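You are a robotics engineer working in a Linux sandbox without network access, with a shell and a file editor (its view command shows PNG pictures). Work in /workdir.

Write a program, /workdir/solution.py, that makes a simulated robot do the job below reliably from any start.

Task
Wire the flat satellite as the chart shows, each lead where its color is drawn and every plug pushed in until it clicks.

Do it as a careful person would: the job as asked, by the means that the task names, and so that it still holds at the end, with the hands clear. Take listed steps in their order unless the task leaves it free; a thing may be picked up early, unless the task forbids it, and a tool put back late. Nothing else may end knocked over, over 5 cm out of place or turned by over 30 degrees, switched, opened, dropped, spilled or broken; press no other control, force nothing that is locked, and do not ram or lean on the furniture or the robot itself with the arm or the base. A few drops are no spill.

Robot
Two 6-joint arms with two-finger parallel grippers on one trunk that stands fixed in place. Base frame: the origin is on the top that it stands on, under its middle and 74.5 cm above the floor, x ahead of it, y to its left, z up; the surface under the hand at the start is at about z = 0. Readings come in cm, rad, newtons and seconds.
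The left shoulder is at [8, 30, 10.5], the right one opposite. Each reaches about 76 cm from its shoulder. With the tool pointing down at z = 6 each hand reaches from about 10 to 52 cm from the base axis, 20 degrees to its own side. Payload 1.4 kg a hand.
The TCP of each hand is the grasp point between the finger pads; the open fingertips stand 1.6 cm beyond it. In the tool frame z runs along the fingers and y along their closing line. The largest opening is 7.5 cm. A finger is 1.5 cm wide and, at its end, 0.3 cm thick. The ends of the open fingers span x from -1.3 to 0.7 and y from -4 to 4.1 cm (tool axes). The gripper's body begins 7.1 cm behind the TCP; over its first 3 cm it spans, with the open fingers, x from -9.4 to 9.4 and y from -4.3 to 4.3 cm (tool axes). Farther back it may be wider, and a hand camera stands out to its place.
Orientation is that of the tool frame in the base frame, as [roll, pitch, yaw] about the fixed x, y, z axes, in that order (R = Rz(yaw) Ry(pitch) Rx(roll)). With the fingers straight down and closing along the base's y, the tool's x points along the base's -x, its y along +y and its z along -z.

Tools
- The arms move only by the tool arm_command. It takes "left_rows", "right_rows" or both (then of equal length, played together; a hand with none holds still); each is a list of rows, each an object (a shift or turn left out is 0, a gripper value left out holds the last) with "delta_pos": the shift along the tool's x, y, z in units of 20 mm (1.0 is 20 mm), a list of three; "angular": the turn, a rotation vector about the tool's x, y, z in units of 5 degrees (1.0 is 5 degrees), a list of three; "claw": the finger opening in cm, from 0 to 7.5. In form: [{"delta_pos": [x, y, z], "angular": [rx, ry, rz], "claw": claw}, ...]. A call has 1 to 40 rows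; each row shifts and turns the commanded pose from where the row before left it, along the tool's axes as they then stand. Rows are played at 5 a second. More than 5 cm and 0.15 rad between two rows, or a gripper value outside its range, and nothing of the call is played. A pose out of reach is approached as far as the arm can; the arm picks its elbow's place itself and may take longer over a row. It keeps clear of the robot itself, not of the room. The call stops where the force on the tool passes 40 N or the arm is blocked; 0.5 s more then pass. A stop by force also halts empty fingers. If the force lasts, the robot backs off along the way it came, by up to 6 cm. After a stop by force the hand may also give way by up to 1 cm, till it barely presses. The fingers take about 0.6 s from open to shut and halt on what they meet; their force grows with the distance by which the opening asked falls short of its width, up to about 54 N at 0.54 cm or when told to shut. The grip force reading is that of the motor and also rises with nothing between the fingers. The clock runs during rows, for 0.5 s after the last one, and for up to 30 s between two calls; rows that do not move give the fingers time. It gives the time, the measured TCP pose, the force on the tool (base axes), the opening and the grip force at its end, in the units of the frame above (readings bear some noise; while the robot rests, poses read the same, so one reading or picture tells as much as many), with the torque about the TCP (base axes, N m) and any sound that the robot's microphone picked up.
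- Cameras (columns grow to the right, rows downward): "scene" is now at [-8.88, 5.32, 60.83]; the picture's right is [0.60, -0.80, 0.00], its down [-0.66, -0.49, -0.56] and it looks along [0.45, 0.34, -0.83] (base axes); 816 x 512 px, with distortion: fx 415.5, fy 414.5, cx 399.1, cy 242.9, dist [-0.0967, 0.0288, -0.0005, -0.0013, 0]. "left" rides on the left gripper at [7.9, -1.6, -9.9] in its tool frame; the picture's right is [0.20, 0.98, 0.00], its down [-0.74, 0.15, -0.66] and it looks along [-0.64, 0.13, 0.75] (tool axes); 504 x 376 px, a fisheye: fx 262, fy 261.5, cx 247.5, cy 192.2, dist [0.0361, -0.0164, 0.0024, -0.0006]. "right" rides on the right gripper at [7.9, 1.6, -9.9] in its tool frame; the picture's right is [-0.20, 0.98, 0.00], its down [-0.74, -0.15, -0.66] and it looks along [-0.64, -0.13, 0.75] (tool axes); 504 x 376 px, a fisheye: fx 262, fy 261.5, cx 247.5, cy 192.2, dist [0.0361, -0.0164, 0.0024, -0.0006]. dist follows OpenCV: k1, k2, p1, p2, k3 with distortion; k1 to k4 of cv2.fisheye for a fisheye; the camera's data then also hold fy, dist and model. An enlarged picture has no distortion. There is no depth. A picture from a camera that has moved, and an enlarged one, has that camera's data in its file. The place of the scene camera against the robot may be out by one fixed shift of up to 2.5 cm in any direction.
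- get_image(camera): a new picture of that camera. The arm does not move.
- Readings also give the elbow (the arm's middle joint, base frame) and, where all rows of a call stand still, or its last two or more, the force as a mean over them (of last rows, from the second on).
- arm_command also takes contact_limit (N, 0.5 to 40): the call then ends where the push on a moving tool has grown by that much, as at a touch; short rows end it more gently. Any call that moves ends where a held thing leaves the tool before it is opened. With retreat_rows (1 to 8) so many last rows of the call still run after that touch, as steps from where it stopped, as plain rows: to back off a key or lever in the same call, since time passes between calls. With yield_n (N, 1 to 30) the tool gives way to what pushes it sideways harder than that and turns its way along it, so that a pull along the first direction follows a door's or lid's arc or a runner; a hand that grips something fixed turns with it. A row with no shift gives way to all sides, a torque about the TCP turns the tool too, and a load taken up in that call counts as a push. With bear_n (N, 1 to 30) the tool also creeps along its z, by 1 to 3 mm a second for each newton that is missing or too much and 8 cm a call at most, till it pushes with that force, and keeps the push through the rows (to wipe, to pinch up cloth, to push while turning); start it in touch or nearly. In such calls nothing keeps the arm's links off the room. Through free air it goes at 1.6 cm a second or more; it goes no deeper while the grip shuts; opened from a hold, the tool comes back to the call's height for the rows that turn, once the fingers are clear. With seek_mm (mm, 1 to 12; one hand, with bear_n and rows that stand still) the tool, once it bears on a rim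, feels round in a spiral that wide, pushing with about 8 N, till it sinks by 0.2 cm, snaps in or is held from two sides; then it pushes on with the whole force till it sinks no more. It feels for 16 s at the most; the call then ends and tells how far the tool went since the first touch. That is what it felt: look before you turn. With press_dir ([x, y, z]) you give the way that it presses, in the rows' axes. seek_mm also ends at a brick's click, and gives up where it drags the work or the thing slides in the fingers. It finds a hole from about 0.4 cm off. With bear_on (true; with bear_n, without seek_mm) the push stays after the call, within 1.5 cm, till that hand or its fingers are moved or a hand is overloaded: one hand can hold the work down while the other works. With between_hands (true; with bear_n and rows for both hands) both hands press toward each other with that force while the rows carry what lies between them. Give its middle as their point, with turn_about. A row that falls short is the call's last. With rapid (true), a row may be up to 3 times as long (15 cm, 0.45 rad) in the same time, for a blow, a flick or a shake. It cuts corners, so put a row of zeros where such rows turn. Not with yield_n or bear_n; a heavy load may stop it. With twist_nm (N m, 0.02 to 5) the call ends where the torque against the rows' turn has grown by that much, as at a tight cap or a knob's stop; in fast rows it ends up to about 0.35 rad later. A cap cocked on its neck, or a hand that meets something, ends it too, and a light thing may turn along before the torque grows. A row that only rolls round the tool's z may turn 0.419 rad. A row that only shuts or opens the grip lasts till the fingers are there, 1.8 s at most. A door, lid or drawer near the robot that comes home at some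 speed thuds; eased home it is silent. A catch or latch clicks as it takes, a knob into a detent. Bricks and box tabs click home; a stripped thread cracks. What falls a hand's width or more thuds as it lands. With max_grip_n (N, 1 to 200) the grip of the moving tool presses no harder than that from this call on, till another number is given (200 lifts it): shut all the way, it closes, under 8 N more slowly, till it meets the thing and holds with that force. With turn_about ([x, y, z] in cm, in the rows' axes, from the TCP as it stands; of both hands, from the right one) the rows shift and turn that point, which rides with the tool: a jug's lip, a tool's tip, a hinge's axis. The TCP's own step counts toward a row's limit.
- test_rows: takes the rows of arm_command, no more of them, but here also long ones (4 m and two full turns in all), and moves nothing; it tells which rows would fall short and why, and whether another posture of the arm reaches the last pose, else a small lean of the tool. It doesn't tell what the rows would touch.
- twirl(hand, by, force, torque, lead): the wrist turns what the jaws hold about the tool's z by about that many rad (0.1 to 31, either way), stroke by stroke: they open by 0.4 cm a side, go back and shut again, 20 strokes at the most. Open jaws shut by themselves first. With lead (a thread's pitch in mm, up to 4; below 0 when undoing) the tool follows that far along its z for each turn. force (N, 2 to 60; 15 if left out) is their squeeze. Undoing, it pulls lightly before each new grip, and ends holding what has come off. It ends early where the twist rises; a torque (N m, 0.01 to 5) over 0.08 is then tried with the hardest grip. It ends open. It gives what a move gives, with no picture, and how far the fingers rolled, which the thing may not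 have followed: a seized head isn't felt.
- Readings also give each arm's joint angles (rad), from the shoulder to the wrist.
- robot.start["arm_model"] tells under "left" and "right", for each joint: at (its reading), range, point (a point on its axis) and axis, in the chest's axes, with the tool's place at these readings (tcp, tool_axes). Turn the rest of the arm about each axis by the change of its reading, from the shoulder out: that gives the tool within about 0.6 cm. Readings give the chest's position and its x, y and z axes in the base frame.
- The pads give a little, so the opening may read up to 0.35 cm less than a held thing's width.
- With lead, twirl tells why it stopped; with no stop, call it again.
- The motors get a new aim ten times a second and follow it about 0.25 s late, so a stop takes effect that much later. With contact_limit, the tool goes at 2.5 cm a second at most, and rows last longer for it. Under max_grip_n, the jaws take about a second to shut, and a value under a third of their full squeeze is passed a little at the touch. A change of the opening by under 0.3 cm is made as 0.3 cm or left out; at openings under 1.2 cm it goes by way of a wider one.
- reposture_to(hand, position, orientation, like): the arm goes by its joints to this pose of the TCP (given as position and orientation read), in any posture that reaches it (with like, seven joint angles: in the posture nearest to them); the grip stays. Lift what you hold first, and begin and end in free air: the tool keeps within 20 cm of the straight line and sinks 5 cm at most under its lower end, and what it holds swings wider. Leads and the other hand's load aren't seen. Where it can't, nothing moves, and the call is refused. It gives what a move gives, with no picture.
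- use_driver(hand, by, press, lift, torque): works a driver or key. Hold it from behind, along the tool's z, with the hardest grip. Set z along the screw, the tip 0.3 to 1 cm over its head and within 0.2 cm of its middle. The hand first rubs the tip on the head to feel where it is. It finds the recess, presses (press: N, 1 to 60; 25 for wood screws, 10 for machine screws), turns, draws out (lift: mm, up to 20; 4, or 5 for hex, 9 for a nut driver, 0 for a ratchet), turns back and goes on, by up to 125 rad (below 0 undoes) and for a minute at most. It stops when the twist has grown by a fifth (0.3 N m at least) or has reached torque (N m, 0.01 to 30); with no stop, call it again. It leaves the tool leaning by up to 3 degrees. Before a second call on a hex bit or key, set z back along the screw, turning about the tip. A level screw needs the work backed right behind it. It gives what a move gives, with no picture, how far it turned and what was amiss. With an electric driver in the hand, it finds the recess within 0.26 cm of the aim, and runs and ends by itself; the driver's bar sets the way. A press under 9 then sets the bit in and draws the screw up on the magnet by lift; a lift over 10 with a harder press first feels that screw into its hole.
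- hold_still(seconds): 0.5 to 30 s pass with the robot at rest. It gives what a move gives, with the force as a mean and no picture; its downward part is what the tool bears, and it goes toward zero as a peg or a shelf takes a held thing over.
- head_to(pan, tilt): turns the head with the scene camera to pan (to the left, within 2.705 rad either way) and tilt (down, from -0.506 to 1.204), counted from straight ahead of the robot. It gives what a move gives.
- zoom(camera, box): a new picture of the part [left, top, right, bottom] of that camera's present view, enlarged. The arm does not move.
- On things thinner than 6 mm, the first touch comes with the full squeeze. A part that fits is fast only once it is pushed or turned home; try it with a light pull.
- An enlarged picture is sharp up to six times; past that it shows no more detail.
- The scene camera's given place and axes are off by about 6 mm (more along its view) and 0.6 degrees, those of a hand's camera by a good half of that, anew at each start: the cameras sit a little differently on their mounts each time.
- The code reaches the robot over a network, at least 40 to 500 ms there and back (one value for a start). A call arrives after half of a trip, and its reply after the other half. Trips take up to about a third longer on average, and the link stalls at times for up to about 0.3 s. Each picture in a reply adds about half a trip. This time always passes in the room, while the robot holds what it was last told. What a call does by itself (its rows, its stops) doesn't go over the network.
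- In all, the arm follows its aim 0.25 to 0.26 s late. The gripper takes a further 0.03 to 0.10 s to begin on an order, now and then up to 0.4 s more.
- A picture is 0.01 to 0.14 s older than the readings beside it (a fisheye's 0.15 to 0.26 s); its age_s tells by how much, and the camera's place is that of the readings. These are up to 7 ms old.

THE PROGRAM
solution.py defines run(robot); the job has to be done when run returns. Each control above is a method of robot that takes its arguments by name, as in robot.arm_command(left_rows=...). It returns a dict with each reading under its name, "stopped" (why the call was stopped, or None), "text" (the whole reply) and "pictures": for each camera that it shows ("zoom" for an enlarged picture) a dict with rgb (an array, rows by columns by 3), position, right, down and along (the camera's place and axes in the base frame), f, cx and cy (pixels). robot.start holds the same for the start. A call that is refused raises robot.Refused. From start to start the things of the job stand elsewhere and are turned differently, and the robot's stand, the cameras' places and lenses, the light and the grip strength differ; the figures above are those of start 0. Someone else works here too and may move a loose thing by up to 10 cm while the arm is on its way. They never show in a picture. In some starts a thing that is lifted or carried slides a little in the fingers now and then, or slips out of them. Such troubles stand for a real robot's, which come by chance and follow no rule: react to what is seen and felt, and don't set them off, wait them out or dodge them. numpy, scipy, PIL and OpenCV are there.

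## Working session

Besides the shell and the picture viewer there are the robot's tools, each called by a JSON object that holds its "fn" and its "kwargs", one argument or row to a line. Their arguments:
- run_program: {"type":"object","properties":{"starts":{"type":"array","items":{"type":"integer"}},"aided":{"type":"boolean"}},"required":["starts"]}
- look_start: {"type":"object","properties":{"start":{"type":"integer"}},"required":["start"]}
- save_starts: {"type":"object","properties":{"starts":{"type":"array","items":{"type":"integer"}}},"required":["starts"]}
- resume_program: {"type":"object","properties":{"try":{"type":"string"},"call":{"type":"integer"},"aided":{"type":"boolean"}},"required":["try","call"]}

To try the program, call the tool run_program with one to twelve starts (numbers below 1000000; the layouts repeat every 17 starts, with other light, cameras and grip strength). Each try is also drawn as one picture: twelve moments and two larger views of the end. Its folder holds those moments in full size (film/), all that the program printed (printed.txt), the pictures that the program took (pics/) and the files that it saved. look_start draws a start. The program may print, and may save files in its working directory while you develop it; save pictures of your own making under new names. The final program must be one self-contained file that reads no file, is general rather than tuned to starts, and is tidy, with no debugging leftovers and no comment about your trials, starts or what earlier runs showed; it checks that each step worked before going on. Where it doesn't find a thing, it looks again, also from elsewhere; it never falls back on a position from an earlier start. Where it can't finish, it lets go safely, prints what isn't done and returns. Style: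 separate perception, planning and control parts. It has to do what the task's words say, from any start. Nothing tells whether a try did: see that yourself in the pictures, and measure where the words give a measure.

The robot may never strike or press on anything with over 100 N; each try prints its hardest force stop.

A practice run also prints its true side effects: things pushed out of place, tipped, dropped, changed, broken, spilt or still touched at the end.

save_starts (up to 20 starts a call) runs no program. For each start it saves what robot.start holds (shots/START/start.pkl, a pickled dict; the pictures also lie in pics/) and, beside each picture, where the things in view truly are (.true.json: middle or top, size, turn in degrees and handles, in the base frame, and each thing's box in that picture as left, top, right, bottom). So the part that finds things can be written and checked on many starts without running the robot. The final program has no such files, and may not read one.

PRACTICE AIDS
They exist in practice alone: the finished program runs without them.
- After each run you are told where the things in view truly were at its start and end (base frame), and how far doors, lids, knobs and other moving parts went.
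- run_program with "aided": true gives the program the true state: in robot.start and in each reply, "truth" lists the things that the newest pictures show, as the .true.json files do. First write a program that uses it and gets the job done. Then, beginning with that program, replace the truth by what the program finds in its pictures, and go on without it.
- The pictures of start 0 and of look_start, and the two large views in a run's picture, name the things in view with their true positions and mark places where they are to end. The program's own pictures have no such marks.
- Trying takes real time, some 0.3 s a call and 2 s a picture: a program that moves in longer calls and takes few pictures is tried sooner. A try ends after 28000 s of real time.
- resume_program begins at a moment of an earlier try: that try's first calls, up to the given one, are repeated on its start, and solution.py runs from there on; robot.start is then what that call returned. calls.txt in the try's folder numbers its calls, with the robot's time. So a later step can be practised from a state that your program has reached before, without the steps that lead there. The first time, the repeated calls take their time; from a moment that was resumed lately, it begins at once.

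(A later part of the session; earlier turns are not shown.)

```bash
cd /workdir && cat src/e_job.py
```

```text
# ======================================================================================================
# The job
# ======================================================================================================

PARKED = {'left': np.array([-1.5, -0.1, 1.5, 1.35, 1.57, 0.0]), 'right': np.array([0.0, -0.1, 1.4, 1.35, 1.57, 0.0])}


class Job:
    """The left arm does the wiring; the right one only hands over leads that lie beyond its reach."""

    def __init__(self, robot):
        self.link = Link(robot)
        self.head, self.left, self.right = Head(self.link), Arm(self.link, 'left'), Arm(self.link, 'right')
        self.room = self.map = self.wiring = self.first_view = None
        self.loose = {color: [] for color in HUES}
        self.taken = self.held = None  # the plug in the hand: its pose where it lay, and in the tool frame
        self.failed_grasps, self.failed_walls, self.hand_views = [], [], []

    # -------------------------------------------------------------------------------------- getting ready

    def prepare(self):
        for arm in (self.left, self.right):
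            self.find_mount(arm, arm.camera)
        for arm in (self.right, self.left):
            arm.move([arm.joints() - [0, 0.2, 0, 0, 0, 0], PARKED[arm.side]], opening=OPEN)
        self.survey_board()
        self.survey_chart()
        seen = self.room.board.p
        self.calibrate(self.left, [(4, 12), (2, 0), (3, -10)])
        self.head.shift += self.room.board.p - seen
        self.first_view = self.head.true(self.first_view)
        for color in HUES:
            self.remember(color, find_loose_plugs(self.first_view, color, self.room))

    def find_mount(self, arm, view):
        """Finds the fingers in the hand camera's picture, and so how the camera sits."""
        shift, found = find_fingers(view, arm.reading('width'))
        note('mount', arm.side, shift, found)
        if found > 0.5:
            arm.mount = arm.mount + shift
        return found > 0.5

    def survey_board(self):
        for point in ([33, 19, 0], [25, 25, 0], [35, 0, 0], [35, 40, 0]):
            view = self.head.look_at(np.array(point))
            rough, match = find_board(view)
            if match > 0.55:
                close = self.head.zoom(view, rough @ [4, 0, 0], 85)
                board, rings = fit_rings(close, rough)
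                note('board', match, rings, board and board.p)
                if rings >= 8:
                    self.map = BoardMap(close, board)
                    self.head.shift[2] = LID_Z - board.p[2]
                    self.room = Room(Pose([*board.p[:2], LID_Z], Rz(heading(board.R[:, 0]))))
                    self.first_view = view
                    return
        raise Setback('the boxes were not found')

    def survey_chart(self):
        for aside, half in ((0, 130), (-10, 170), (10, 170), (0, 250)):
            middle = chart_pose(self.room.board, aside) @ [14, 0, 0]
            chart = read_chart(self.head.zoom(self.head.look_at(middle), middle, half), self.room.board)
            note('chart', chart)
            if chart:
                self.wiring, self.room.chart_aside = chart
                return
        raise Setback('the chart could not be read')

    def calibrate(self, arm, spots):
        """Looks at the board from above these spots on it, to learn the arm's joint offsets."""
        for (x, y), turn in zip(spots * 2, (-0.6, 0.0, 0.6, 0.0, 0.4, -0.3)):
            joints = plan_lookout(arm.kin, self.room, self.room.board @ [x, y, 0], height=13.0, back=1.0, turn=turn)
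            if joints is not None and len(arm.sights) < 3:
                self.travel(arm, joints, OPEN)
                self.sight_board(arm, arm.picture(), reach=4.5)
        if len(arm.sights) < 2:
            raise Setback(f'the {arm.side} hand could not make out the board')

    def sight_board(self, arm, view, reach):
        """The board's pose in the tool frame as the hand sees it now, or None; each sight refines the arm's offsets."""
        board, spots = self.map.locate(view, arm.tool().inv() @ self.room.board, reach)
        note('sight', arm, board, spots)
        if spots < 10:
            return None
        joints = arm.joints() - arm.kin.offsets
        if spots >= 20 and all(np.abs(joints - other).max() > 0.08 for other, _ in arm.sights):
            arm.sights.append((joints, board.inv()))
            arm.kin.offsets, self.room.board = fit_arm(arm.kin, arm.sights, self.room.board, 1.5 if arm is self.left else 0.01)
            note('offsets', np.degrees(arm.kin.offsets), self.room.board.p)
        return board

    # --------------------------------------------------------------------------------------- getting about

    def travel(self, arm, goal, opening, anchor=None):
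        """Takes the hand to these joints, over and round what stands on the table."""
        if goal is None:
            raise Setback('a pose is out of reach')
        carrying = opening == PLUG_OPENING
        if not carrying and arm.tool().p[2] > 4:
            arm.settle()
        route = plan_route(arm.kin, self.room, arm.joints(), goal, opening, anchor)
        if route is None:
            raise Setback('there is no free way')
        arm.move(route, step=2.6 if carrying else 3.8, opening=None if carrying else opening)
        if carrying and not arm.holds_plug():
            raise Setback('the plug slipped out of the fingers')

    def park(self, arm):
        if np.abs(arm.joints() - PARKED[arm.side]).max() > 0.15:
            self.travel(arm, PARKED[arm.side], OPEN)

    # ---------------------------------------------------------------------------------------- finding plugs

    def remember(self, color, found):
        if found:
            self.loose[color] = [plug for plug, score in found if score > 0.55 * found[0][1]][:2 if self.room.anchor(color) is None else 1]
        return found and self.loose[color]

    def plugs_from_hand(self, arm, color):
        view = arm.picture()
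        self.sight_board(arm, view, reach=2.5)
        self.hand_views = [view.at(arm.tool() @ view.pose), *self.hand_views[:1]]
        found = find_loose_plugs(self.hand_views[0], color, self.room, finger_test(view, arm.reading('width')))
        note('hand sees', color, found, arm)
        return found

    def expected_place(self, color):
        """Where a loose plug of this lead is likely to lie."""
        anchor, known = self.room.anchor(color), self.loose[color]
        place = known[0].p if known else self.room.board @ [-8, 28 * np.sign(SOCKETS[self.wiring[color][0]][1]), -3]
        if anchor is not None:
            place = anchor + (place - anchor) * min(1.0, 20 / np.linalg.norm(place - anchor))
        return np.r_[place[:2], BODY_R]

    def lookouts(self, color):
        """What is seen of this lead's loose plugs from one place after another, starting with the likeliest."""
        arm, place = self.left, self.expected_place(color)

        def from_hand(point):
            joints = plan_lookout(arm.kin, self.room, point)
            if joints is None:
                return []
            self.travel(arm, joints, OPEN)
            return self.plugs_from_hand(arm, color)

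        def from_head(point, half):
            self.park(arm)
            found = find_loose_plugs(self.head.zoom(self.head.look_at(point), point, half), color, self.room)
            note('head sees', color, found)
            return found

        if np.linalg.norm(place[:2] - arm.kin.base) < 48:
            yield from_hand(place)
        yield from_head(place, 110)
        for point in ([25, -8, 0], [30, 20, 0], [25, 50, 0]):
            yield from_head(np.array(point, float), 170)
        sweep = [np.r_[arm.kin.base + out * np.array([np.cos(azimuth), np.sin(azimuth)]), 0]
                 for out, azimuths in ((24, (1.2, 0.6, 0.0, -0.6, -1.2)), (46, (1.4, 0.85, -0.85, -1.4))) for azimuth in azimuths]
        for point in sorted(sweep, key=lambda point: np.linalg.norm(point - place)):
            yield from_hand(point)

    def choose_grasp(self, plugs):
        """The arm and the grasp for the handiest of these plugs; None if none can be taken."""
        for arm in (self.left, self.right):
            grasps = [grasp for grasp in (plan_grasp(arm.kin, self.room, plug, self.failed_grasps) for plug in plugs) if grasp]
            if grasps:
                return arm, min(grasps, key=lambda grasp: grasp.cost)
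        return None

    def find(self, color):
        for found in self.lookouts(color):
            choice = found and self.choose_grasp(self.remember(color, found))
            if choice:
                return choice
        self.failed_grasps.clear()
        raise Setback(f'no {color} plug was found where it can be taken')

    # ---------------------------------------------------------------------------------------------- picking

    def close_in(self, arm, grasp, color):
        """Hovers over the plug till the hand camera has it plainly in the place where it was expected."""
        for looks in range(5):
            self.travel_near(arm, grasp.hover(arm.kin))
            plugs = self.remember(color, self.plugs_from_hand(arm, color))
            if not plugs:
                break
            plug, before = min(plugs, key=lambda plug: np.linalg.norm(plug.p - grasp.plug.p)), grasp
            grasp = Grasp(plug, *before.style)
            if not grasp.fits(arm.kin, self.room, -0.3) or not (grasp.direct or looks):
                grasp = plan_grasp(arm.kin, self.room, plug, self.failed_grasps[:-1])
            if grasp is None:
                break
            distance, angle = grasp.tool().apart(before.tool())
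            if distance < 1.8 and angle < 0.35:
                return grasp
        raise Setback(f'the {color} plug is not where it was seen')

    def travel_near(self, arm, goal):
        distance, angle = arm.tool().apart(arm.kin.pose(goal))
        if distance < 4 and angle < 0.6:
            arm.move([goal], opening=OPEN)
        else:
            self.travel(arm, goal, OPEN)

    def pick(self, arm, grasp, color):
        """Takes the plug and lifts it."""
        arm.move([arm.kin.joints(grasp.tool() @ Pose([0, 0, -2.4]))], opening=PICK_OPENING)
        tool = arm.tool()
        view = arm.close_up(tool.inv() @ grasp.plug.p)
        plug, found = refine_plug(view.at(tool @ view.pose), color, grasp.plug, finger_test(view, arm.reading('width')))
        note('refine', color, plug, grasp.plug, found)
        if found[0] < 0.5:
            raise Setback(f'the {color} plug is not under the fingers')
        pose = Grasp(plug, *grasp.style).tool()
        arm.steer(pose @ Pose([0, 0, -1.5]), 0.25)
        arm.steer(pose.moved(-0.5 * UP), 0.9, tries=2, step=0.8)
        self.held = arm.tool().inv() @ plug
        note('down', arm, pose, self.held)
        if arm.tool().p[2] > pose.p[2] + 1.5:
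            raise Setback('the fingers did not get down to the plug')
        if arm.reading('force')[2] > 12:
            arm.press(arm.tool(), FINGER[0], np.zeros(6), 4.0)
        self.taken = plug
        arm.grip(FULL_GRIP)
        if arm.holds_plug():
            arm.move([grasp.hover(arm.kin)], step=1.5)
        if not arm.holds_plug():
            self.taken = None
            raise Setback('the fingers missed the plug')

    def other_loose_leads(self, color):
        return [other for other in self.wiring if other != color and self.room.anchor(other) is None]

    def lying_places(self, color, socket):
        """Good places for a loose plug of this lead, given the socket that its other plug is in or goes to."""
        others = [find_cable(view, other) for view in (self.first_view, *self.hand_views) for other in self.other_loose_leads(color)]
        return lying_places(self.left.kin, self.room, socket, np.concatenate([np.empty((0, 3)), *others]), self.taken)

    def lay_down(self, arm, color):
        """Lays the held plug where the left arm can take it well."""
        socket = next((socket for socket in self.wiring[color] if socket in self.room.seated), None) or self.next_socket(color)
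        pose = plan_laying(arm.kin, self.room, self.held, self.lying_places(color, socket))
        if pose is None:
            raise Setback('there is no place to lay the plug')
        note('lay', pose.p, np.degrees(heading((pose @ self.held).R[:, 2])))
        above = near_joints(arm.kin, pose.moved(4 * UP))
        self.travel(arm, above, PLUG_OPENING, self.room.anchor(color))
        arm.steer(pose, 0.4, tries=2)
        arm.open(PICK_OPENING)
        arm.move([above])
        self.loose[color] = [pose @ self.held]

    def draw_out(self, color, socket, tail, top):
        """Lifts the lead by the held plug till it hangs free of all others, and lays its tail within reach of the socket."""
        path, place = plan_drawing_out(self.left.kin, self.room, tail, top, self.lying_places(color, socket))
        if path is not None:
            note('draw out', tail, place.p, np.degrees(heading(place.R[:, 2])))
            self.travel(self.left, path[0], PLUG_OPENING)
            self.left.move(path[1:-3], step=2.2)
            self.left.move(path[-3:], step=2.0)
            note('look', self, color)
            self.loose[color] = [place]

    # ------------------------------------------------------------------------------------------ plugging in

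    def see_held(self, color, angles, least=0.45):
        """Measures the held plug's pose in the tool frame; tells whether enough of its outline was found for that."""
        if not self.left.holds_plug():
            raise Setback('the plug slipped out of the fingers')
        held, found = find_held_plug(self.left.close_up(), color, self.left.reading('width'), angles)
        note('held', color, held, found, self.left)
        if found[0] > least:
            self.held = held
        return found[0] > least

    def tip_once(self, tipping, deeper):
        arm = self.left
        arm.move([arm.kin.joints(tipping.tool(0, 1.0).moved(2 * UP))])
        arm.steer(tipping.tool(0, 0.7), 0.35, tries=2)
        arm.grip(LIGHT_GRIP)
        for shares in ((0, 0.15, 0.3), (0.45, 0.6), (0.8, 1.0), (1.0,), (1.0,)):
            arm.follow([tipping.tool(share, -deeper) for share in shares], step=0.7)
            note('tip', arm, tipping.tool(shares[-1], -deeper))
            if (arm.tool().p - tipping.tool(1, -deeper).p) @ tipping.wall.R[:, 0] < 0.15 and shares[-1] == 1:
                break
        arm.grip(FULL_GRIP)
        arm.move([arm.kin.joints(tipping.tool(1, 0.8)), near_joints(arm.kin, tipping.tool(1, 1.2).moved(3.5 * UP))], step=1.5)

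    def tip_upright(self, color, socket):
        """Turns the plug in the fingers till it points nearly as they do."""
        arm, anchor = self.left, self.room.anchor(color)
        wall = plan_tipping(arm.kin, self.room, self.held, self.taken.p, anchor, self.failed_walls)
        if wall is None:
            raise Setback('no box is free to tip the plug against')
        note('wall', wall)
        self.failed_walls.append(wall)
        self.travel(arm, near_joints(arm.kin, Tipping(self.room.board, wall, self.held).tool(0, 1.2).moved(3.5 * UP)), PLUG_OPENING, anchor)
        seen = self.see_held(color, (0.3, 2.1))
        for deeper in (0.1, 0.4, 0.7):
            if not seen or grip_depth(self.held) < (0.12 if deeper < 0.2 else 0.35):
                break
            tipping = Tipping(self.room.board, wall, self.held)
            self.tip_once(tipping, deeper)
            seen = self.see_held(color, (-0.5, tipping.angle + 0.3))
            enough = WORK_LEAN + (0.25 if plug_angle(self.held) < tipping.angle - 0.08 else 0.35)
            if plug_angle(self.held) < enough and plan_insertions(arm.kin, self.room, self.held, socket):
                break
        if not seen:
            raise Setback('the plug is not plain to see in the fingers')
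        if plug_angle(self.held) > MOST_LEAN:
            raise Setback('the plug does not turn upright in this grip')
        self.failed_walls.pop()

    def sight_socket(self):
        """The board's pose as the arm has it here."""
        board = self.sight_board(self.left, self.left.picture(), reach=1.5)
        if board is None:
            raise Setback('the lids are not plain to see')
        return self.left.tool() @ board

    def check_held(self, color, least):
        return self.see_held(color, plug_angle(self.held) + np.array([-0.4, 0.6]), least)

    def feel_held(self, color):
        """Measures the held plug while its tip rests on a lid, which tells its distance better than the picture alone."""
        board = self.left.tool().inv() @ self.sight_socket()
        if self.check_held(color, 0.45):
            self.held = resting_on(board, self.held, self.left.camera.pose.p - self.left.mount)
            note('felt', self.held.p)

    def aim_at(self, pose, tip, lead):
        """Brings the tool to the pose with this point of it just in place, by the arm's readings; gives the lead that this took."""
        arm = self.left
        for gain in (1.0, 0.7, 0.6, 0.5, 0.5):
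            lead = lead + gain * arm.creep(pose, lead)
            miss = arm.tool() @ tip - pose @ tip
            note('aim', miss)
            if np.linalg.norm(miss[:2]) < 0.08 and abs(miss[2]) < 0.3:
                break
        return lead

    def push(self, pose, tip, lead):
        """Pushes the plug down from the pose in which its tip is level with the socket, the harder as long as it
        goes in; tells whether it clicked."""
        arm, depth = self.left, 0.1
        for force in (0, 2, 5, 8, 12, 16, 20, 24, 28, 32):
            arm.press(pose.moved(-depth * UP), tip, lead, force)
            miss = arm.tool() @ tip - pose @ tip
            depth = max(0.1, -miss[2])
            note('push', miss, arm.reading('force'), '%.1f' % force, arm.heard)
            if 'snap' in arm.heard or 'click' in arm.heard:
                return True
            if force >= 8 and depth < np.interp(force, (8, 12, 32), (0.27, 0.42, 0.66)) or np.linalg.norm(miss[:2]) > 0.7:
                break
        arm.press(pose.moved(-min(depth, 0.4) * UP), tip, lead, 1.0)
        return False

    def insert(self, color, socket, rounds):
        """Aims and pushes, as long as the plug stays upright enough in the fingers; tells whether it clicked."""
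        arm, anchor = self.left, self.room.anchor(color)
        yaws = plan_insertions(arm.kin, self.room, self.held, socket)
        if not yaws:
            raise Setback(f'the hand cannot get at {socket}')
        yaw, lead = next((yaw for yaw in yaws if abs(yaw - yaws[0]) >= 0.3 * rounds), yaws[0]), np.zeros(6)
        note('yaw', socket, np.degrees(yaw).round())
        self.travel(arm, arm.kin.joints(over_socket(self.room.board, socket, self.held, yaw, 2.0)), PLUG_OPENING, anchor)
        board, arm.heard = self.sight_socket(), ''
        self.check_held(color, 0.8)
        for tries in range(4):
            if plug_angle(self.held) > MOST_LEAN:
                break
            lead = lead + arm.creep(over_socket(board, socket, self.held, yaw, 0.7), lead)
            board = self.sight_socket()
            if not tries:
                self.check_held(color, 0.8)
            pose, tip = over_socket(board, socket, self.held, yaw, 0.0), self.held @ [0, 0, PIN_END]
            lead = self.aim_at(pose.moved(0.35 * UP), tip, lead)
            note('before push', color, socket, arm)
            if self.push(pose, tip, lead):
                return True
            self.feel_held(color)
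            note('missed', color, socket, arm)
            arm.move([arm.joints(), arm.kin.joints(pose.moved(1.8 * UP))], step=1.0)
        return False

    def plug_in(self, color, socket):
        """Takes the held plug from lying to clicked home, and lets it go."""
        for rounds in range(3):
            if plug_angle(self.held) > WORK_LEAN + 0.25:
                self.tip_upright(color, socket)
            if self.insert(color, socket, rounds):
                self.room.seated[socket] = color
                print(f'The {color} plug clicked into {socket}.')
                return self.let_go()
        raise Setback(f'the {color} plug did not click into {socket}')

    def let_go(self):
        """Eases the push, opens the fingers and draws them off the cable."""
        arm = self.left
        arm.move([arm.joints()], step=1.0)
        arm.open(PICK_OPENING)
        arm.move(plan_retreat(arm.kin, self.room, arm.tool()), step=2.0)

    # ------------------------------------------------------------------------------ plugs that stand in sockets

    def take_standing(self, socket):
        """Grips the plug that stands in this socket."""
        arm, room = self.left, self.room.without(socket)
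        yaws = plan_insertions(arm.kin, room, STANDING_GRIP, socket)
        if not yaws:
            raise Setback(f'the hand cannot get at {socket}')
        self.travel(arm, plan_retreat(arm.kin, room, over_socket(room.board, socket, STANDING_GRIP, yaws[0], -1.0))[-1], PICK_OPENING + 1)
        pose = over_socket(self.sight_socket(), socket, STANDING_GRIP, yaws[0], -1.0)
        arm.steer(arm.kin.pose(plan_retreat(arm.kin, room, pose)[0]), 0.4, tries=2)
        arm.steer(pose, 0.2)
        arm.grip(FULL_GRIP)
        note('standing', arm.tool().p - pose.p, arm.reading('width'), arm.reading('force'))
        if not arm.holds_plug():
            self.let_go()
            raise Setback(f'the fingers missed the plug in {socket}')
        self.held, arm.heard = STANDING_GRIP, ''

    def press_home(self, socket):
        """Pushes a plug that stands proud of its seat all the way in."""
        arm = self.left
        self.take_standing(socket)
        try:
            for force in (6, 12, 18, 24):
                arm.press(arm.tool(), self.held @ [0, 0, PIN_END], np.zeros(6), force)
                note('press home', arm.tool().p, arm.reading('force'), arm.heard)
        finally:
            self.let_go()

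    def lay_anew(self, color):
        """Frees a lead whose loose plug cannot be got at: pulls its other plug, draws the lead out and plugs that in again."""
        arm, socket = self.left, next(socket for socket in self.wiring[color] if socket in self.room.seated)
        self.take_standing(socket)
        start, self.room = arm.tool(), self.room.without(socket)
        self.taken = start @ self.held
        for force in (5, 9, 13, 17, 21, 25):
            arm.press(arm.tool(), self.held @ [0, 0, PIN_END], np.zeros(6), -force)
            note('pull', arm.tool().p - start.p, arm.reading('force'), arm.heard)
            if arm.tool().p[2] > start.p[2] + 1.2:
                break
        arm.move([arm.kin.joints(start.moved(3 * UP))], step=1.0)
        socket = self.next_socket(color)
        self.draw_out(color, socket, self.taken.p, HANGING_HEIGHT + 15)
        self.plug_in(color, socket)

    # ------------------------------------------------------------------------------------------ the whole job

    def empty_sockets(self, color):
        return [socket for socket in self.wiring[color] if socket not in self.room.seated]

    def next_socket(self, color):
        """The lead's empty socket that is farthest out on the side where the held plug lay."""
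        return max(self.empty_sockets(color), key=lambda socket: self.room.side(self.taken.p) * SOCKETS[socket][1])

    def connect(self, color):
        """Finds a loose plug of this color and plugs it in."""
        for _ in range(4):
            arm, grasp = self.find(color)
            note('grasp', arm.side, grasp.style, grasp.plug.p)
            if arm is self.right:
                self.park(self.left)
                if not arm.sights:
                    self.calibrate(arm, [(0, -14), (-3, -10), (6, -12)])
            self.failed_grasps.append(grasp)
            grasp = self.failed_grasps[-1] = self.close_in(arm, grasp, color)
            self.pick(arm, grasp, color)
            self.failed_grasps.clear()
            self.loose[color] = [plug for plug in self.loose[color] if plug is not grasp.plug] or self.loose[color]
            if arm is self.left and grasp.direct:
                socket, tail = self.next_socket(color), self.loose[color][0].p
                if self.room.anchor(color) is None and any(np.linalg.norm(self.expected_place(other) - tail) < 38 for other in self.other_loose_leads(color)):
                    self.draw_out(color, socket, tail, HANGING_HEIGHT + 7)
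                return self.plug_in(color, socket)
            self.lay_down(arm, color)
            self.park(self.right)
        raise Setback(f'the {color} plug does not come to lie well')

    def recover(self, color):
        """Sets down what a hand holds, and lifts the hands."""
        for arm in (self.right, self.left):
            try:
                if arm.holds_plug() and self.taken is not None:
                    arm.grip(FULL_GRIP)
                    self.lay_down(arm, color)
            except Setback as setback:
                print(f'While setting the plug down: {setback}.')
            try:
                if arm.reading('width') < PICK_OPENING - 0.3:
                    arm.open(PICK_OPENING)
                if arm.tool().p[2] < 10:
                    arm.move([near_joints(arm.kin, arm.tool().moved(4 * UP))])
                self.park(self.right)
            except Setback as setback:
                print(f'While lifting the hand: {setback}.')

    def inspect(self):
        """Takes the hands away, strikes off the plugs that are no longer in their sockets and gives those that stand proud."""
        self.park(self.right)
        self.park(self.left)
        middle = self.room.board @ [5, 0, 0]
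        view = self.head.zoom(self.head.look_at(middle), middle, 85)
        board, spots = self.map.locate(view, self.room.board, 4.0)
        if spots < 10:
            raise Setback('the lids are not plain to see')
        heights = {socket: look_into_socket(view.within(board), socket, color) for socket, color in self.room.seated.items()}
        note('inspect', {socket: height and round(height, 2) for socket, height in heights.items()})
        for socket in [socket for socket, height in heights.items() if height is None]:
            print(f'The {self.room.seated[socket]} plug has come out of {socket}.')
            self.room = self.room.without(socket)
        return [socket for socket in self.room.seated if heights[socket] > 0.1]

    def attempt(self, color, step, *arguments):
        """Does a step on this lead and tells whether it worked; if not, leaves the hands empty and free."""
        self.taken = None
        try:
            note('begin', color, self.empty_sockets(color), self)
            step(*arguments)
            return True
        except Setback as setback:
            print(f'With the {color} lead: {setback}.')
            self.recover(color)
            return False

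    def wire(self, color):
        """Plugs in both ends of a lead, starting afresh after each setback."""
        setbacks, empty_handed = 0, 0
        self.failed_walls.clear()
        while self.empty_sockets(color) and setbacks < 7:
            stuck = empty_handed >= 2 and self.room.anchor(color) is not None
            setbacks += not self.attempt(color, self.lay_anew if stuck else self.connect, color)
            empty_handed = empty_handed + 1 if self.taken is None and not stuck else 0

    def wire_all(self):
        """Wires the leads from the middle of the board outward, so that those already in are least in the way."""
        pressed, proud = [], list(SOCKETS)
        for _ in range(5):
            for color in sorted(self.wiring, key=lambda color: abs(sum(SOCKETS[name][1] for name in self.wiring[color]))):
                self.wire(color)
            try:
                proud = [socket for socket in self.inspect() if pressed.count(socket) < 2]
            except Setback as setback:
                print(f'While checking the sockets: {setback}.')
                self.recover(color)
                continue
            if not proud and len(self.room.seated) == len(SOCKETS):
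                return print('All leads are plugged in.')
            for socket in proud:
                self.attempt(self.room.seated[socket], self.press_home, socket)
            pressed += proud
        self.park(self.left)
        raise Setback('not seen to be home: ' + ', '.join(socket for socket in SOCKETS if socket in proud or socket not in self.room.seated))


def run(robot):
    job = Job(robot)
    try:
        job.prepare()
        job.wire_all()
    except Setback as setback:
        print(f'Not done: {setback}.')
```

```bash
cd /workdir && cat src/c_planning.py
```

```text
# ======================================================================================================
# Planning
# ======================================================================================================

OPEN, PICK_OPENING, PLUG_OPENING = 7.5, 2.7, 1.4
PIVOT = np.array([0.0, 0.0, -1.0])  # the point that a lightly held plug turns about, in the plug frame
PINCH = np.array([-0.15, 0.0, 0.8])  # where that point is to lie between the pads, in the tool frame
WORK_LEAN, MOST_LEAN = 0.31, 0.76  # how far the hand should lean, and may lean, when the plug in it is upright
RIGHT_WALL = -37.0
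STANDING_GRIP = Pose([0.0, 0.0, 1.3], Ry(WORK_LEAN))  # how a plug that stands in a socket is taken, in the tool frame
LEAD_REACH = 25.0  # how far one plug of a lead may be taken from the other
HANGING_HEIGHT = 30.0  # height of the hand at which a lead held by one plug just touches the table
# Places on the sides of the boxes, in the board frame, each with the way that the side faces.
TIPPING_WALLS = [(-3.5, 18.2, np.pi / 2), (0.5, 18.2, np.pi / 2), (8.4, 18.2, np.pi / 2), (-5.0, 12.0, np.pi),
                 (-3.5, -17.0, -np.pi / 2), (0.5, -17.0, -np.pi / 2), (8.4, -13.0, -np.pi / 2), (-5.0, -12.0, np.pi), (2.4, -15.3, 0.0)]


def box_distance(points, low, high):
    beyond = np.maximum(np.subtract(low, points), np.subtract(points, high))
    return np.linalg.norm(np.maximum(beyond, 0), axis=-1) + np.minimum(beyond.max(-1), 0)


def rod_distance(points, a, b):
    along = np.subtract(b, a)
    share = np.clip((points - a) @ along / (along @ along), 0, 1)
    return np.linalg.norm(points - a - np.multiply.outer(share, along), axis=-1)


class Room:
    """What stands on the table: the board, the chart and the plugs already in."""

    def __init__(self, board):
        self.board, self.chart_aside, self.seated = board, 0.0, {}

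    def without(self, socket):
        other = copy.copy(self)
        other.seated = {name: color for name, color in self.seated.items() if name != socket}
        return other

    def chart_distance(self, points):
        local = chart_pose(self.board, self.chart_aside).inv() @ points
        return box_distance(local, [0, -CHART_HALF_WIDTH, -20], [CHART_HEIGHT / np.cos(CHART_LEAN), CHART_HALF_WIDTH, 0.5])

    def box_distance(self, points):
        local = self.board.inv() @ points
        return np.min([box_distance(local, [x0, y0, -LID_Z], [x1, y1, 0]) for x0, x1, y0, y1 in BOXES.values()], axis=0)

    def plate_distance(self, points):
        return box_distance(self.board.inv() @ points, [*PLATE[::2], -2 * LID_Z], [*PLATE[1::2], PLATE_Z - LID_Z])

    def side(self, point):
        """1 on the left half of the board and beyond, -1 on the right."""
        return 1 if (self.board.inv() @ point)[1] > 0 else -1

    def stalks(self, height):
        """Foot and top of each seated plug with the first piece of its cable."""
        return [self.board @ [socket_point(name), socket_point(name, height)] for name in self.seated]

    def distance(self, points):
        """From these points to the nearest hard thing."""
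        return min(self.chart_distance(points).min(), self.box_distance(points).min(), points[..., 1].min() - RIGHT_WALL,
                   *(rod_distance(points, foot, top).min() - BODY_R for foot, top in self.stalks(3.0)))

    def crowding(self, points):
        """How much these points get among the cables that rise from the seated plugs."""
        return sum(max(0.0, 1 - rod_distance(points, foot, top).min() / 4.0) for foot, top in self.stalks(9.0))

    def resting_point(self, eye, ray):
        """Where on this line of sight the middle of a lying plug would be; None if no plug can lie there."""
        if ray[2] > -0.2:
            return None
        high, low = (eye + ray * (z + BODY_R - eye[2]) / ray[2] for z in (LID_Z, 0))
        if self.box_distance(high) < BODY_R + 0.01:
            return high
        in_range = -8 < low[0] < 62 and -36 < low[1] < 78
        return low if in_range and self.chart_distance(np.linspace(eye, low, 40)).min() > -1 else None

    def anchor(self, color):
        """Top of this lead's plug that is already in, if one is."""
        return next((self.board @ socket_point(name, 3.6) for name, seated in self.seated.items() if seated == color), None)


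def hand_points(kin, opening):
    """Points all over the fingers, the body, the wrist and the camera of a hand, in the tool frame."""
    fingers = [(x, side * (opening / 2 + out), z)
               for z, back, thick in ((1.6, -0.5, 0.3), (0.3, -1.6, 0.55), (-1, -2.7, 0.8), (-2.5, -5, 1.2), (-4, -7.5, 1.6), (-5.3, -9.7, 2))
               for x in np.linspace(back, 0.6, 2 + int(-back / 1.3)) for side in (-1, 1) for out in (0, thick)]
    body = itertools.product(np.linspace(-9.4, 0.6, 6), np.linspace(-4.3, 4.3, 5), (-7.1, -10.1))
    wrist = itertools.product((-7.9, -0.9), (-3, 3), (-13, -16, -19, -22, -25))
    camera = itertools.product((6.8, 8.7, 10.4), 1.6 * kin.sign + np.array([-1.9, 0, 1.9]), (-9.4, -11, -12.8))
    return np.array([*fingers, *body, *wrist, *camera])


def body_gap(kin, joints):
    """Room between the hand and the robot itself, beyond the berth that the robot keeps."""
    joints = joints - kin.offsets
    balls = np.array([(8.5, 1.8 * kin.sign, -11.8, 3.7), (-0.9, 0, -0.2, 4.4), (-1.6, 0, -6.9, 6.7), (-6.1, 0, -7.3, 6.6),
                      (-4.4, 0, -12, 5.5), (-4.4, 0, -17, 5.0), (-4.7, 0, -23.5, 7.5)])
    middles, (x, y) = kin.pose(joints) @ balls[:, :3], kin.base
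    rods = ((*kin.upper_arm(joints), 2.2), ([x, y, 0], [x, y, 11.5], 3.5), ([x + 2, -y, 0], [x - 1, -y, 37], 5.5), ([3, 0, 0], [-23, 0, 60], 1.0))
    blocks = (([x - 1.7, y - 8.5, -5], [x + 1.7, y + 8.5, 4.6]), ([-6.5, -2.7, -5], [1.4, 2.7, 5]))
    distances = [rod_distance(middles, a, b) - radius for a, b, radius in rods] + [box_distance(middles, *block) for block in blocks]
    return np.min(distances - balls[:, 3])


def hand_gap(kin, room, joints, points):
    """Room around these points of the hand, with the arm at these joints."""
    return min(room.distance(kin.pose(joints) @ points), 2 * body_gap(kin, joints) - 1.4)


def clearance(kin, room, joints, points):
    """The same, but negative where the joints are near their limits."""
    return hand_gap(kin, room, joints, points) if kin.margin(joints) > 0.05 else -1.0


def leaning(yaw, lean, side=0.0):
    """Tool axes for fingers that point down and, by the lean, along the yaw; the camera is on the other side."""
    return Rz(yaw) @ Ry(-lean) @ Rx(side) @ DOWN


def near_joints(kin, pose):
    """Joints that put the tool at this place, leaning outward as little as the arm needs; None if none do."""
    across = np.cross(unit([*(pose.p[:2] - kin.base), 0]), UP)
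    for lean in np.arange(0, 1.4, 0.04):
        joints = kin.joints(Pose(pose.p, rotv(lean * across) @ pose.R))
        joints[5] = np.clip(joints[5], *(kin.range[5] + kin.offsets[5] + [0.09, -0.09]))
        if kin.margin(joints) > 0.08:
            return joints
    return None


def plan_route(kin, room, start, goal, opening, anchor=None):
    """Joints to pass through from the start to the goal: up, across and down, with as much room as needed."""
    points, best = hand_points(kin, opening), (-np.inf, None)
    ends = [hand_gap(kin, room, joints, points) for joints in (start, goal)]

    def rise(joints, height):
        pose = kin.pose(joints)
        steps = [near_joints(kin, pose.moved(lift * UP)) for lift in np.linspace(0, height - pose.p[2], 4)[1:] if lift > 0.2]
        return [joints] + [step for step in steps if step is not None and body_gap(kin, step) > min(0.7, body_gap(kin, joints) - 0.1)]

    def routes():
        heights = (13.0, 16.0, 20.0) if opening == PLUG_OPENING else (15.0, 19.0, 23.0)
        columns = [(rise(start, height), rise(goal, height)[::-1]) for height in heights]
        for up, down in columns:
            for via in ([], [np.r_[up[-1][0], down[0][1:]]], [np.r_[down[0][0], up[-1][1:]]]):
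                yield up, via, down
        chance = np.random.default_rng(0)
        for up, down in columns * 25:
            via = (up[-1] + down[0]) / 2 + chance.normal(0, [0.25, 0.2, 0.2, 0.25, 0.1, 0.4])
            if kin.margin(via) > 0.05 and kin.pose(via).p[2] > 10:
                yield up, [via], down

    for up, via, down in routes():
        legs = [up[-1], *via, down[0]]
        samples = np.concatenate([np.linspace(a, b, 4 + int(8 * np.abs(a - b).max())) for a, b in zip(legs, legs[1:])])
        gap = min(hand_gap(kin, room, joints, points) for joints in samples)
        if anchor is not None:
            spans = [np.linalg.norm(kin.pose(joints).p - anchor) for joints in samples]
            gap = min(gap, max(LEAD_REACH + 6, spans[0] + 2.1, spans[-1] + 2.1) - max(spans))
        if gap > best[0] + 0.2:
            best = (gap, up[1:] + via + down)
        if gap > min(2.0, min(ends) + 1.0):
            break
    return best[1] if best[0] > min(0.1, *ends) - 0.4 else None


def plan_lookout(kin, room, point, height=17.0, back=11.0, turn=0.0):
    """Joints from which the hand camera sees this point; None if there are none."""
    azimuth, out = heading(point[:2] - kin.base), np.linalg.norm(point[:2] - kin.base)
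    for radius in sorted(np.arange(15.0, 52.0), key=lambda radius: abs(radius - out + back))[:14]:
        place = np.r_[kin.base + radius * np.array([np.cos(azimuth), np.sin(azimuth)]), height]
        joints = near_joints(kin, Pose(place, leaning(azimuth + turn, 0.1)))
        if joints is not None and clearance(kin, room, joints, hand_points(kin, OPEN)) > 2.5:
            return joints
    return None


class Grasp:
    """A way to take a lying plug. It is `direct` if the plug can then be tipped upright and plugged in."""

    def __init__(self, plug, forward, lean=0.0, turn=0.0, side=0.0, aside=0.0):
        self.plug, self.style, self.direct = plug, (forward, lean, turn, side, aside), forward and lean < 0.2
        self.cost = 10 * (not self.direct) + 3 * abs(lean + 0.2 * forward) + 4 * abs(turn) + 5 * abs(side) + 1.5 * abs(aside)

    def tool(self):
        forward, lean, turn, side, aside = self.style
        R = leaning(heading(self.plug.R[:, 2]) + np.pi * forward + turn, lean, side)
        pose = Pose(self.plug @ (PIVOT * forward) - R @ (PINCH + [0, aside, 0]), R)
        lowest = min((pose @ finger_corners(PLUG_OPENING, k))[:, 2].min() for k in (-1, 1))
        return pose.moved(max(0.0, underside(self.plug) - lowest) * UP)

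    def on_plate(self, room):
        """How much a fingertip would be held up by the plate under the boxes."""
        tips = np.concatenate([finger_corners(opening, k)[[0, 1, 4, 5]] for opening in (PLUG_OPENING, PICK_OPENING) for k in (-1, 1)])
        return max(0.0, 0.1 - room.plate_distance(self.tool() @ tips).min())

    def hover(self, kin):
        """Joints from which the hand camera has a close look at the plug."""
        return near_joints(kin, self.tool() @ Pose([0, 0, -4.5]))

    def fits(self, kin, room, least):
        """Whether the hand has at least this much room for it."""
        points, joints = hand_points(kin, PICK_OPENING), kin.joints(self.tool())
        if kin.margin(joints) < 0.07 + 0.1 * least or hand_gap(kin, room, joints, points) < least:
            return False
        hover = self.hover(kin)
        return hover is not None and clearance(kin, room, hover, points) > least


def plan_grasp(kin, room, plug, failed=()):
    """The best way for this arm to take the plug, unlike those that failed on it; None if there is none."""
    styles = itertools.product((True, False), (-0.6, -0.5, -0.35, -0.2, -0.1, 0, 0.15, 0.3, 0.45, 0.6), (0, -0.17, 0.17, -0.33, 0.33),
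                               (0, -0.18, 0.18, -0.35, 0.35), (0, -0.55, 0.55))
    failed = [grasp.tool() for grasp in failed if np.linalg.norm(grasp.plug.p - plug.p) < 2.0]
    grasps = [Grasp(plug, *style) for style in styles]
    if room.plate_distance(plug.p) < 3.5:
        for grasp in grasps:
            grasp.cost += 8 * grasp.on_plate(room)
    for grasp in sorted(grasps, key=lambda grasp: grasp.cost):
        if grasp.fits(kin, room, 0.15) and all(grasp.tool().apart(pose)[1] > 0.25 for pose in failed):
            return grasp
    return None


def lying_places(worker, room, socket, others, former):
    """Poses in which a plug lies clear of the boxes and of the `others`, which are points on other leads, within its lead's
    reach of the socket and handy for the working arm. The best come first; those like its `former` pose are preferred."""
    choices, points = [], hand_points(worker, PICK_OPENING)
    for x, y in itertools.product(np.arange(-17, 20, 2.5), np.arange(-34, 40, 2.5)):
        spot = room.board @ [x, y, BODY_R - LID_Z]
        inward, trailing = worker.base - spot[:2], (spot - room.board @ socket_point(socket))[:2]
        if room.distance(spot[None]) > 5.5 and np.linalg.norm(trailing) < LEAD_REACH - 1:
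            cost = (np.linalg.norm(spot - former.p) / 12 + abs(np.linalg.norm(inward) - 28) / 8 + abs(np.linalg.norm(trailing) - 19) / 4
                    - 0.4 * np.linalg.norm(others - spot, axis=1).min(initial=5))
            ways = np.array([heading(inward), heading(trailing), heading(former.R[:, 2])])
            choices += [(cost + wrap(yaw - ways) ** 2 @ [0.7, 0.9, 0.1], tuple(spot), yaw) for yaw in np.arange(0, 2 * np.pi, 0.2)]
    for _, spot, yaw in sorted(choices):
        taking = worker.joints(Grasp(plug_pose(spot, yaw), True).tool())
        if abs(taking[5]) < 1.6 and clearance(worker, room, taking, points) > 2.0:
            yield plug_pose(spot, yaw)


def plan_laying(kin, room, held, places):
    """Tool pose in which this arm lays its plug, held in that pose, on the first of the places that it can; None if it cannot."""
    axis = held.R[:, 2]
    forward, points = axis[0] > 0, hand_points(kin, PICK_OPENING)
    level = np.arctan2(-axis[2], axis[0]) if forward else np.arctan2(axis[2], -axis[0])
    for place, tilt in ((place, tilt) for place in places for tilt in (0, 0.2, -0.2, 0.4, -0.4, 0.8, 1.2)):
        R = leaning(heading(place.R[:, 2]) + np.pi * forward, np.clip(level + tilt, -0.6, 0.6))
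        pose = Pose(place.p - R @ held.p, R)
        pose = pose.moved((0.2 - min((pose @ points)[:, 2].min(), underside(pose @ held))) * UP)
        if clearance(kin, room, kin.joints(pose), points) > 1.0 and near_joints(kin, pose.moved(4 * UP)) is not None:
            return pose
    return None


def plan_drawing_out(kin, room, tail, top, places):
    """Joints that lift a lead by one plug to the height `top`, where it hangs free over the place where its tail lay,
    and then trail it out so that its tail comes to lie on the first of the places that it can; also that place."""
    points = hand_points(kin, PLUG_OPENING)

    def above(point, height):
        azimuth, out = heading(point[:2] - kin.base), np.clip(np.linalg.norm(point[:2] - kin.base) - 4, 16, 54)
        return near_joints(kin, Pose([*(kin.base + out * np.array([np.cos(azimuth), np.sin(azimuth)])), height], leaning(azimuth, 0)))

    def free(path):
        return [joints for joints in path if joints is not None and hand_gap(kin, room, joints, points) > 1.0]

    lifting = free([above(tail, height) for height in (22, HANGING_HEIGHT, top)])
    for place in places:
        trailing = [above(place.p - along * place.R[:, 2], height) for along, height in ((0, top), (0, HANGING_HEIGHT), (8, 26), (14, 20))]
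        if lifting and len(free(trailing)) == 4:
            return lifting + trailing, place
    return None, None


def plug_angle(held):
    """Angle from the fingers to the held plug's pin, toward the camera's side."""
    return np.arctan2(held.R[0, 2], held.R[2, 2])


def grip_depth(held):
    """How far the rear of the held plug's body lies between the fingers."""
    rear = held @ [0, 0, -BODY_END + 0.2]
    return min(FINGER[0, 2] - rear[2], FINGER[0, 0] - rear[0])


class Tipping:
    """The plug, held lightly, turns about the grip while its pin rests against the side of a box and the hand arcs over it."""
    LENGTH, DEPTH = 3.15, 1.25  # from the grip to the tip, and from the lid down to the tip

    def __init__(self, board, wall, held):
        self.wall, self.angle = board @ Pose([*wall[:2], 0], Rz(wall[2])), plug_angle(held)
        self.pinch = held @ [0, 0, PIN_END - self.LENGTH]
        self.first_lean = np.clip(self.angle - 1.0, WORK_LEAN, wall[3])

    def tool(self, share, gap=0.0):
        """Tool pose when this share of the turn is made, at a gap from the wall."""
        slant = (self.angle - self.first_lean) * (1 - share)
        out = max(self.LENGTH * np.sin(slant) + PIN_R * np.cos(slant), (self.LENGTH - 1) * np.sin(slant) + BODY_R * np.cos(slant))
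        up = self.LENGTH * np.cos(slant) - self.DEPTH - PIN_R * np.sin(slant)
        R = self.wall.R @ leaning(0, self.first_lean + (WORK_LEAN - self.first_lean) * share)
        return Pose(self.wall @ [out + gap, 0, up] - R @ self.pinch, R)


def plan_tipping(kin, room, held, near, anchor, failed=()):
    """The wall on the same side of the board as the point `near` at which the held plug is best tipped upright, with the way to
    come at it and the most that the hand may lean there; if possible not one that failed. None if there is none."""
    points, choices = hand_points(kin, PLUG_OPENING), []
    walls = [wall for wall in TIPPING_WALLS if wall[1] * room.side(near) > 0]
    for (x, y, facing), skew, lean in itertools.product(walls, (0, -0.25, 0.25), (0.62, 0.46, WORK_LEAN)):
        wall = (x, y, facing + skew, lean)
        tipping = Tipping(room.board, wall, held)
        poses = [tipping.tool(0, 1.0).moved(3 * UP), tipping.tool(0, 1.0), tipping.tool(1)]
        gap = min(clearance(kin, room, kin.joints(pose), points) for pose in poses)
        if gap > -0.2 and (anchor is None or np.linalg.norm(poses[0].p - anchor) < LEAD_REACH + 3):
            awkward = 5 * max(0.0, tipping.angle - tipping.first_lean - 1.0) + 3 * abs(skew) + max(0.0, 0.5 - gap) - 0.01 * lean
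            crowding = sum(room.crowding(pose @ points) for pose in poses[1:])
            choices.append((np.linalg.norm(poses[0].p - near) / 20 + 2 * crowding + awkward + 0.7 * [wall[:2] for wall in failed].count((x, y)), wall))
    return min(choices)[1] if choices else None


def over_socket(board, socket, held, yaw, height):
    """Tool pose that holds the plug upright, its tip at this height over the socket."""
    return board @ Pose(socket_point(socket, height + PIN_END), leaning(yaw, 0)) @ held.inv()


def plan_insertions(kin, room, held, socket):
    """The yaws against the board at which the held plug can be put into the socket, best first."""
    points, choices = hand_points(kin, PICK_OPENING), []
    sight = np.linspace([7.9, 1.6 * kin.sign, -9.9], [0, 0, 3], 10)
    for yaw in np.arange(-np.pi, np.pi, np.pi / 36):
        poses = [over_socket(room.board, socket, held, yaw, height) for height in (2.0, -1.0)]
        joints = [kin.joints(pose) for pose in poses]
        if min(kin.margin(q) for q in joints) > 0.1 and min(clearance(kin, room, q, points) for q in joints) > 0.3:
            pushing = joints[1] + kin.lead_for(joints[1], held.p, -24 * UP)
            cramped = max(0.0, 0.05 - kin.margin(pushing)) / 0.02 + 2 * max(0.0, 1.2 - body_gap(kin, pushing))
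            crowding = 2 * room.crowding(poses[0] @ sight) + room.crowding(poses[1] @ points)
            choices.append((cramped + crowding + 0.5 * joints[1][5] ** 2 + 0.3 * yaw ** 2, yaw))
    return [yaw for _, yaw in sorted(choices)]


def plan_retreat(kin, room, pose):
    """Joints that draw the open fingers off a standing plug and its cable, from this tool pose."""
    back, points = unit([*pose.R[:2, 0], 0]), hand_points(kin, PICK_OPENING)
    for out in (1.0, 0.5, 0.0):
        path = [near_joints(kin, pose.moved(out * far * back + up * UP)) for far, up in ((1, 2.5), (3, 6))]
        if all(joints is not None and hand_gap(kin, room, joints, points) > 0.3 for joints in path):
            break
    return [joints for joints in path if joints is not None]
```

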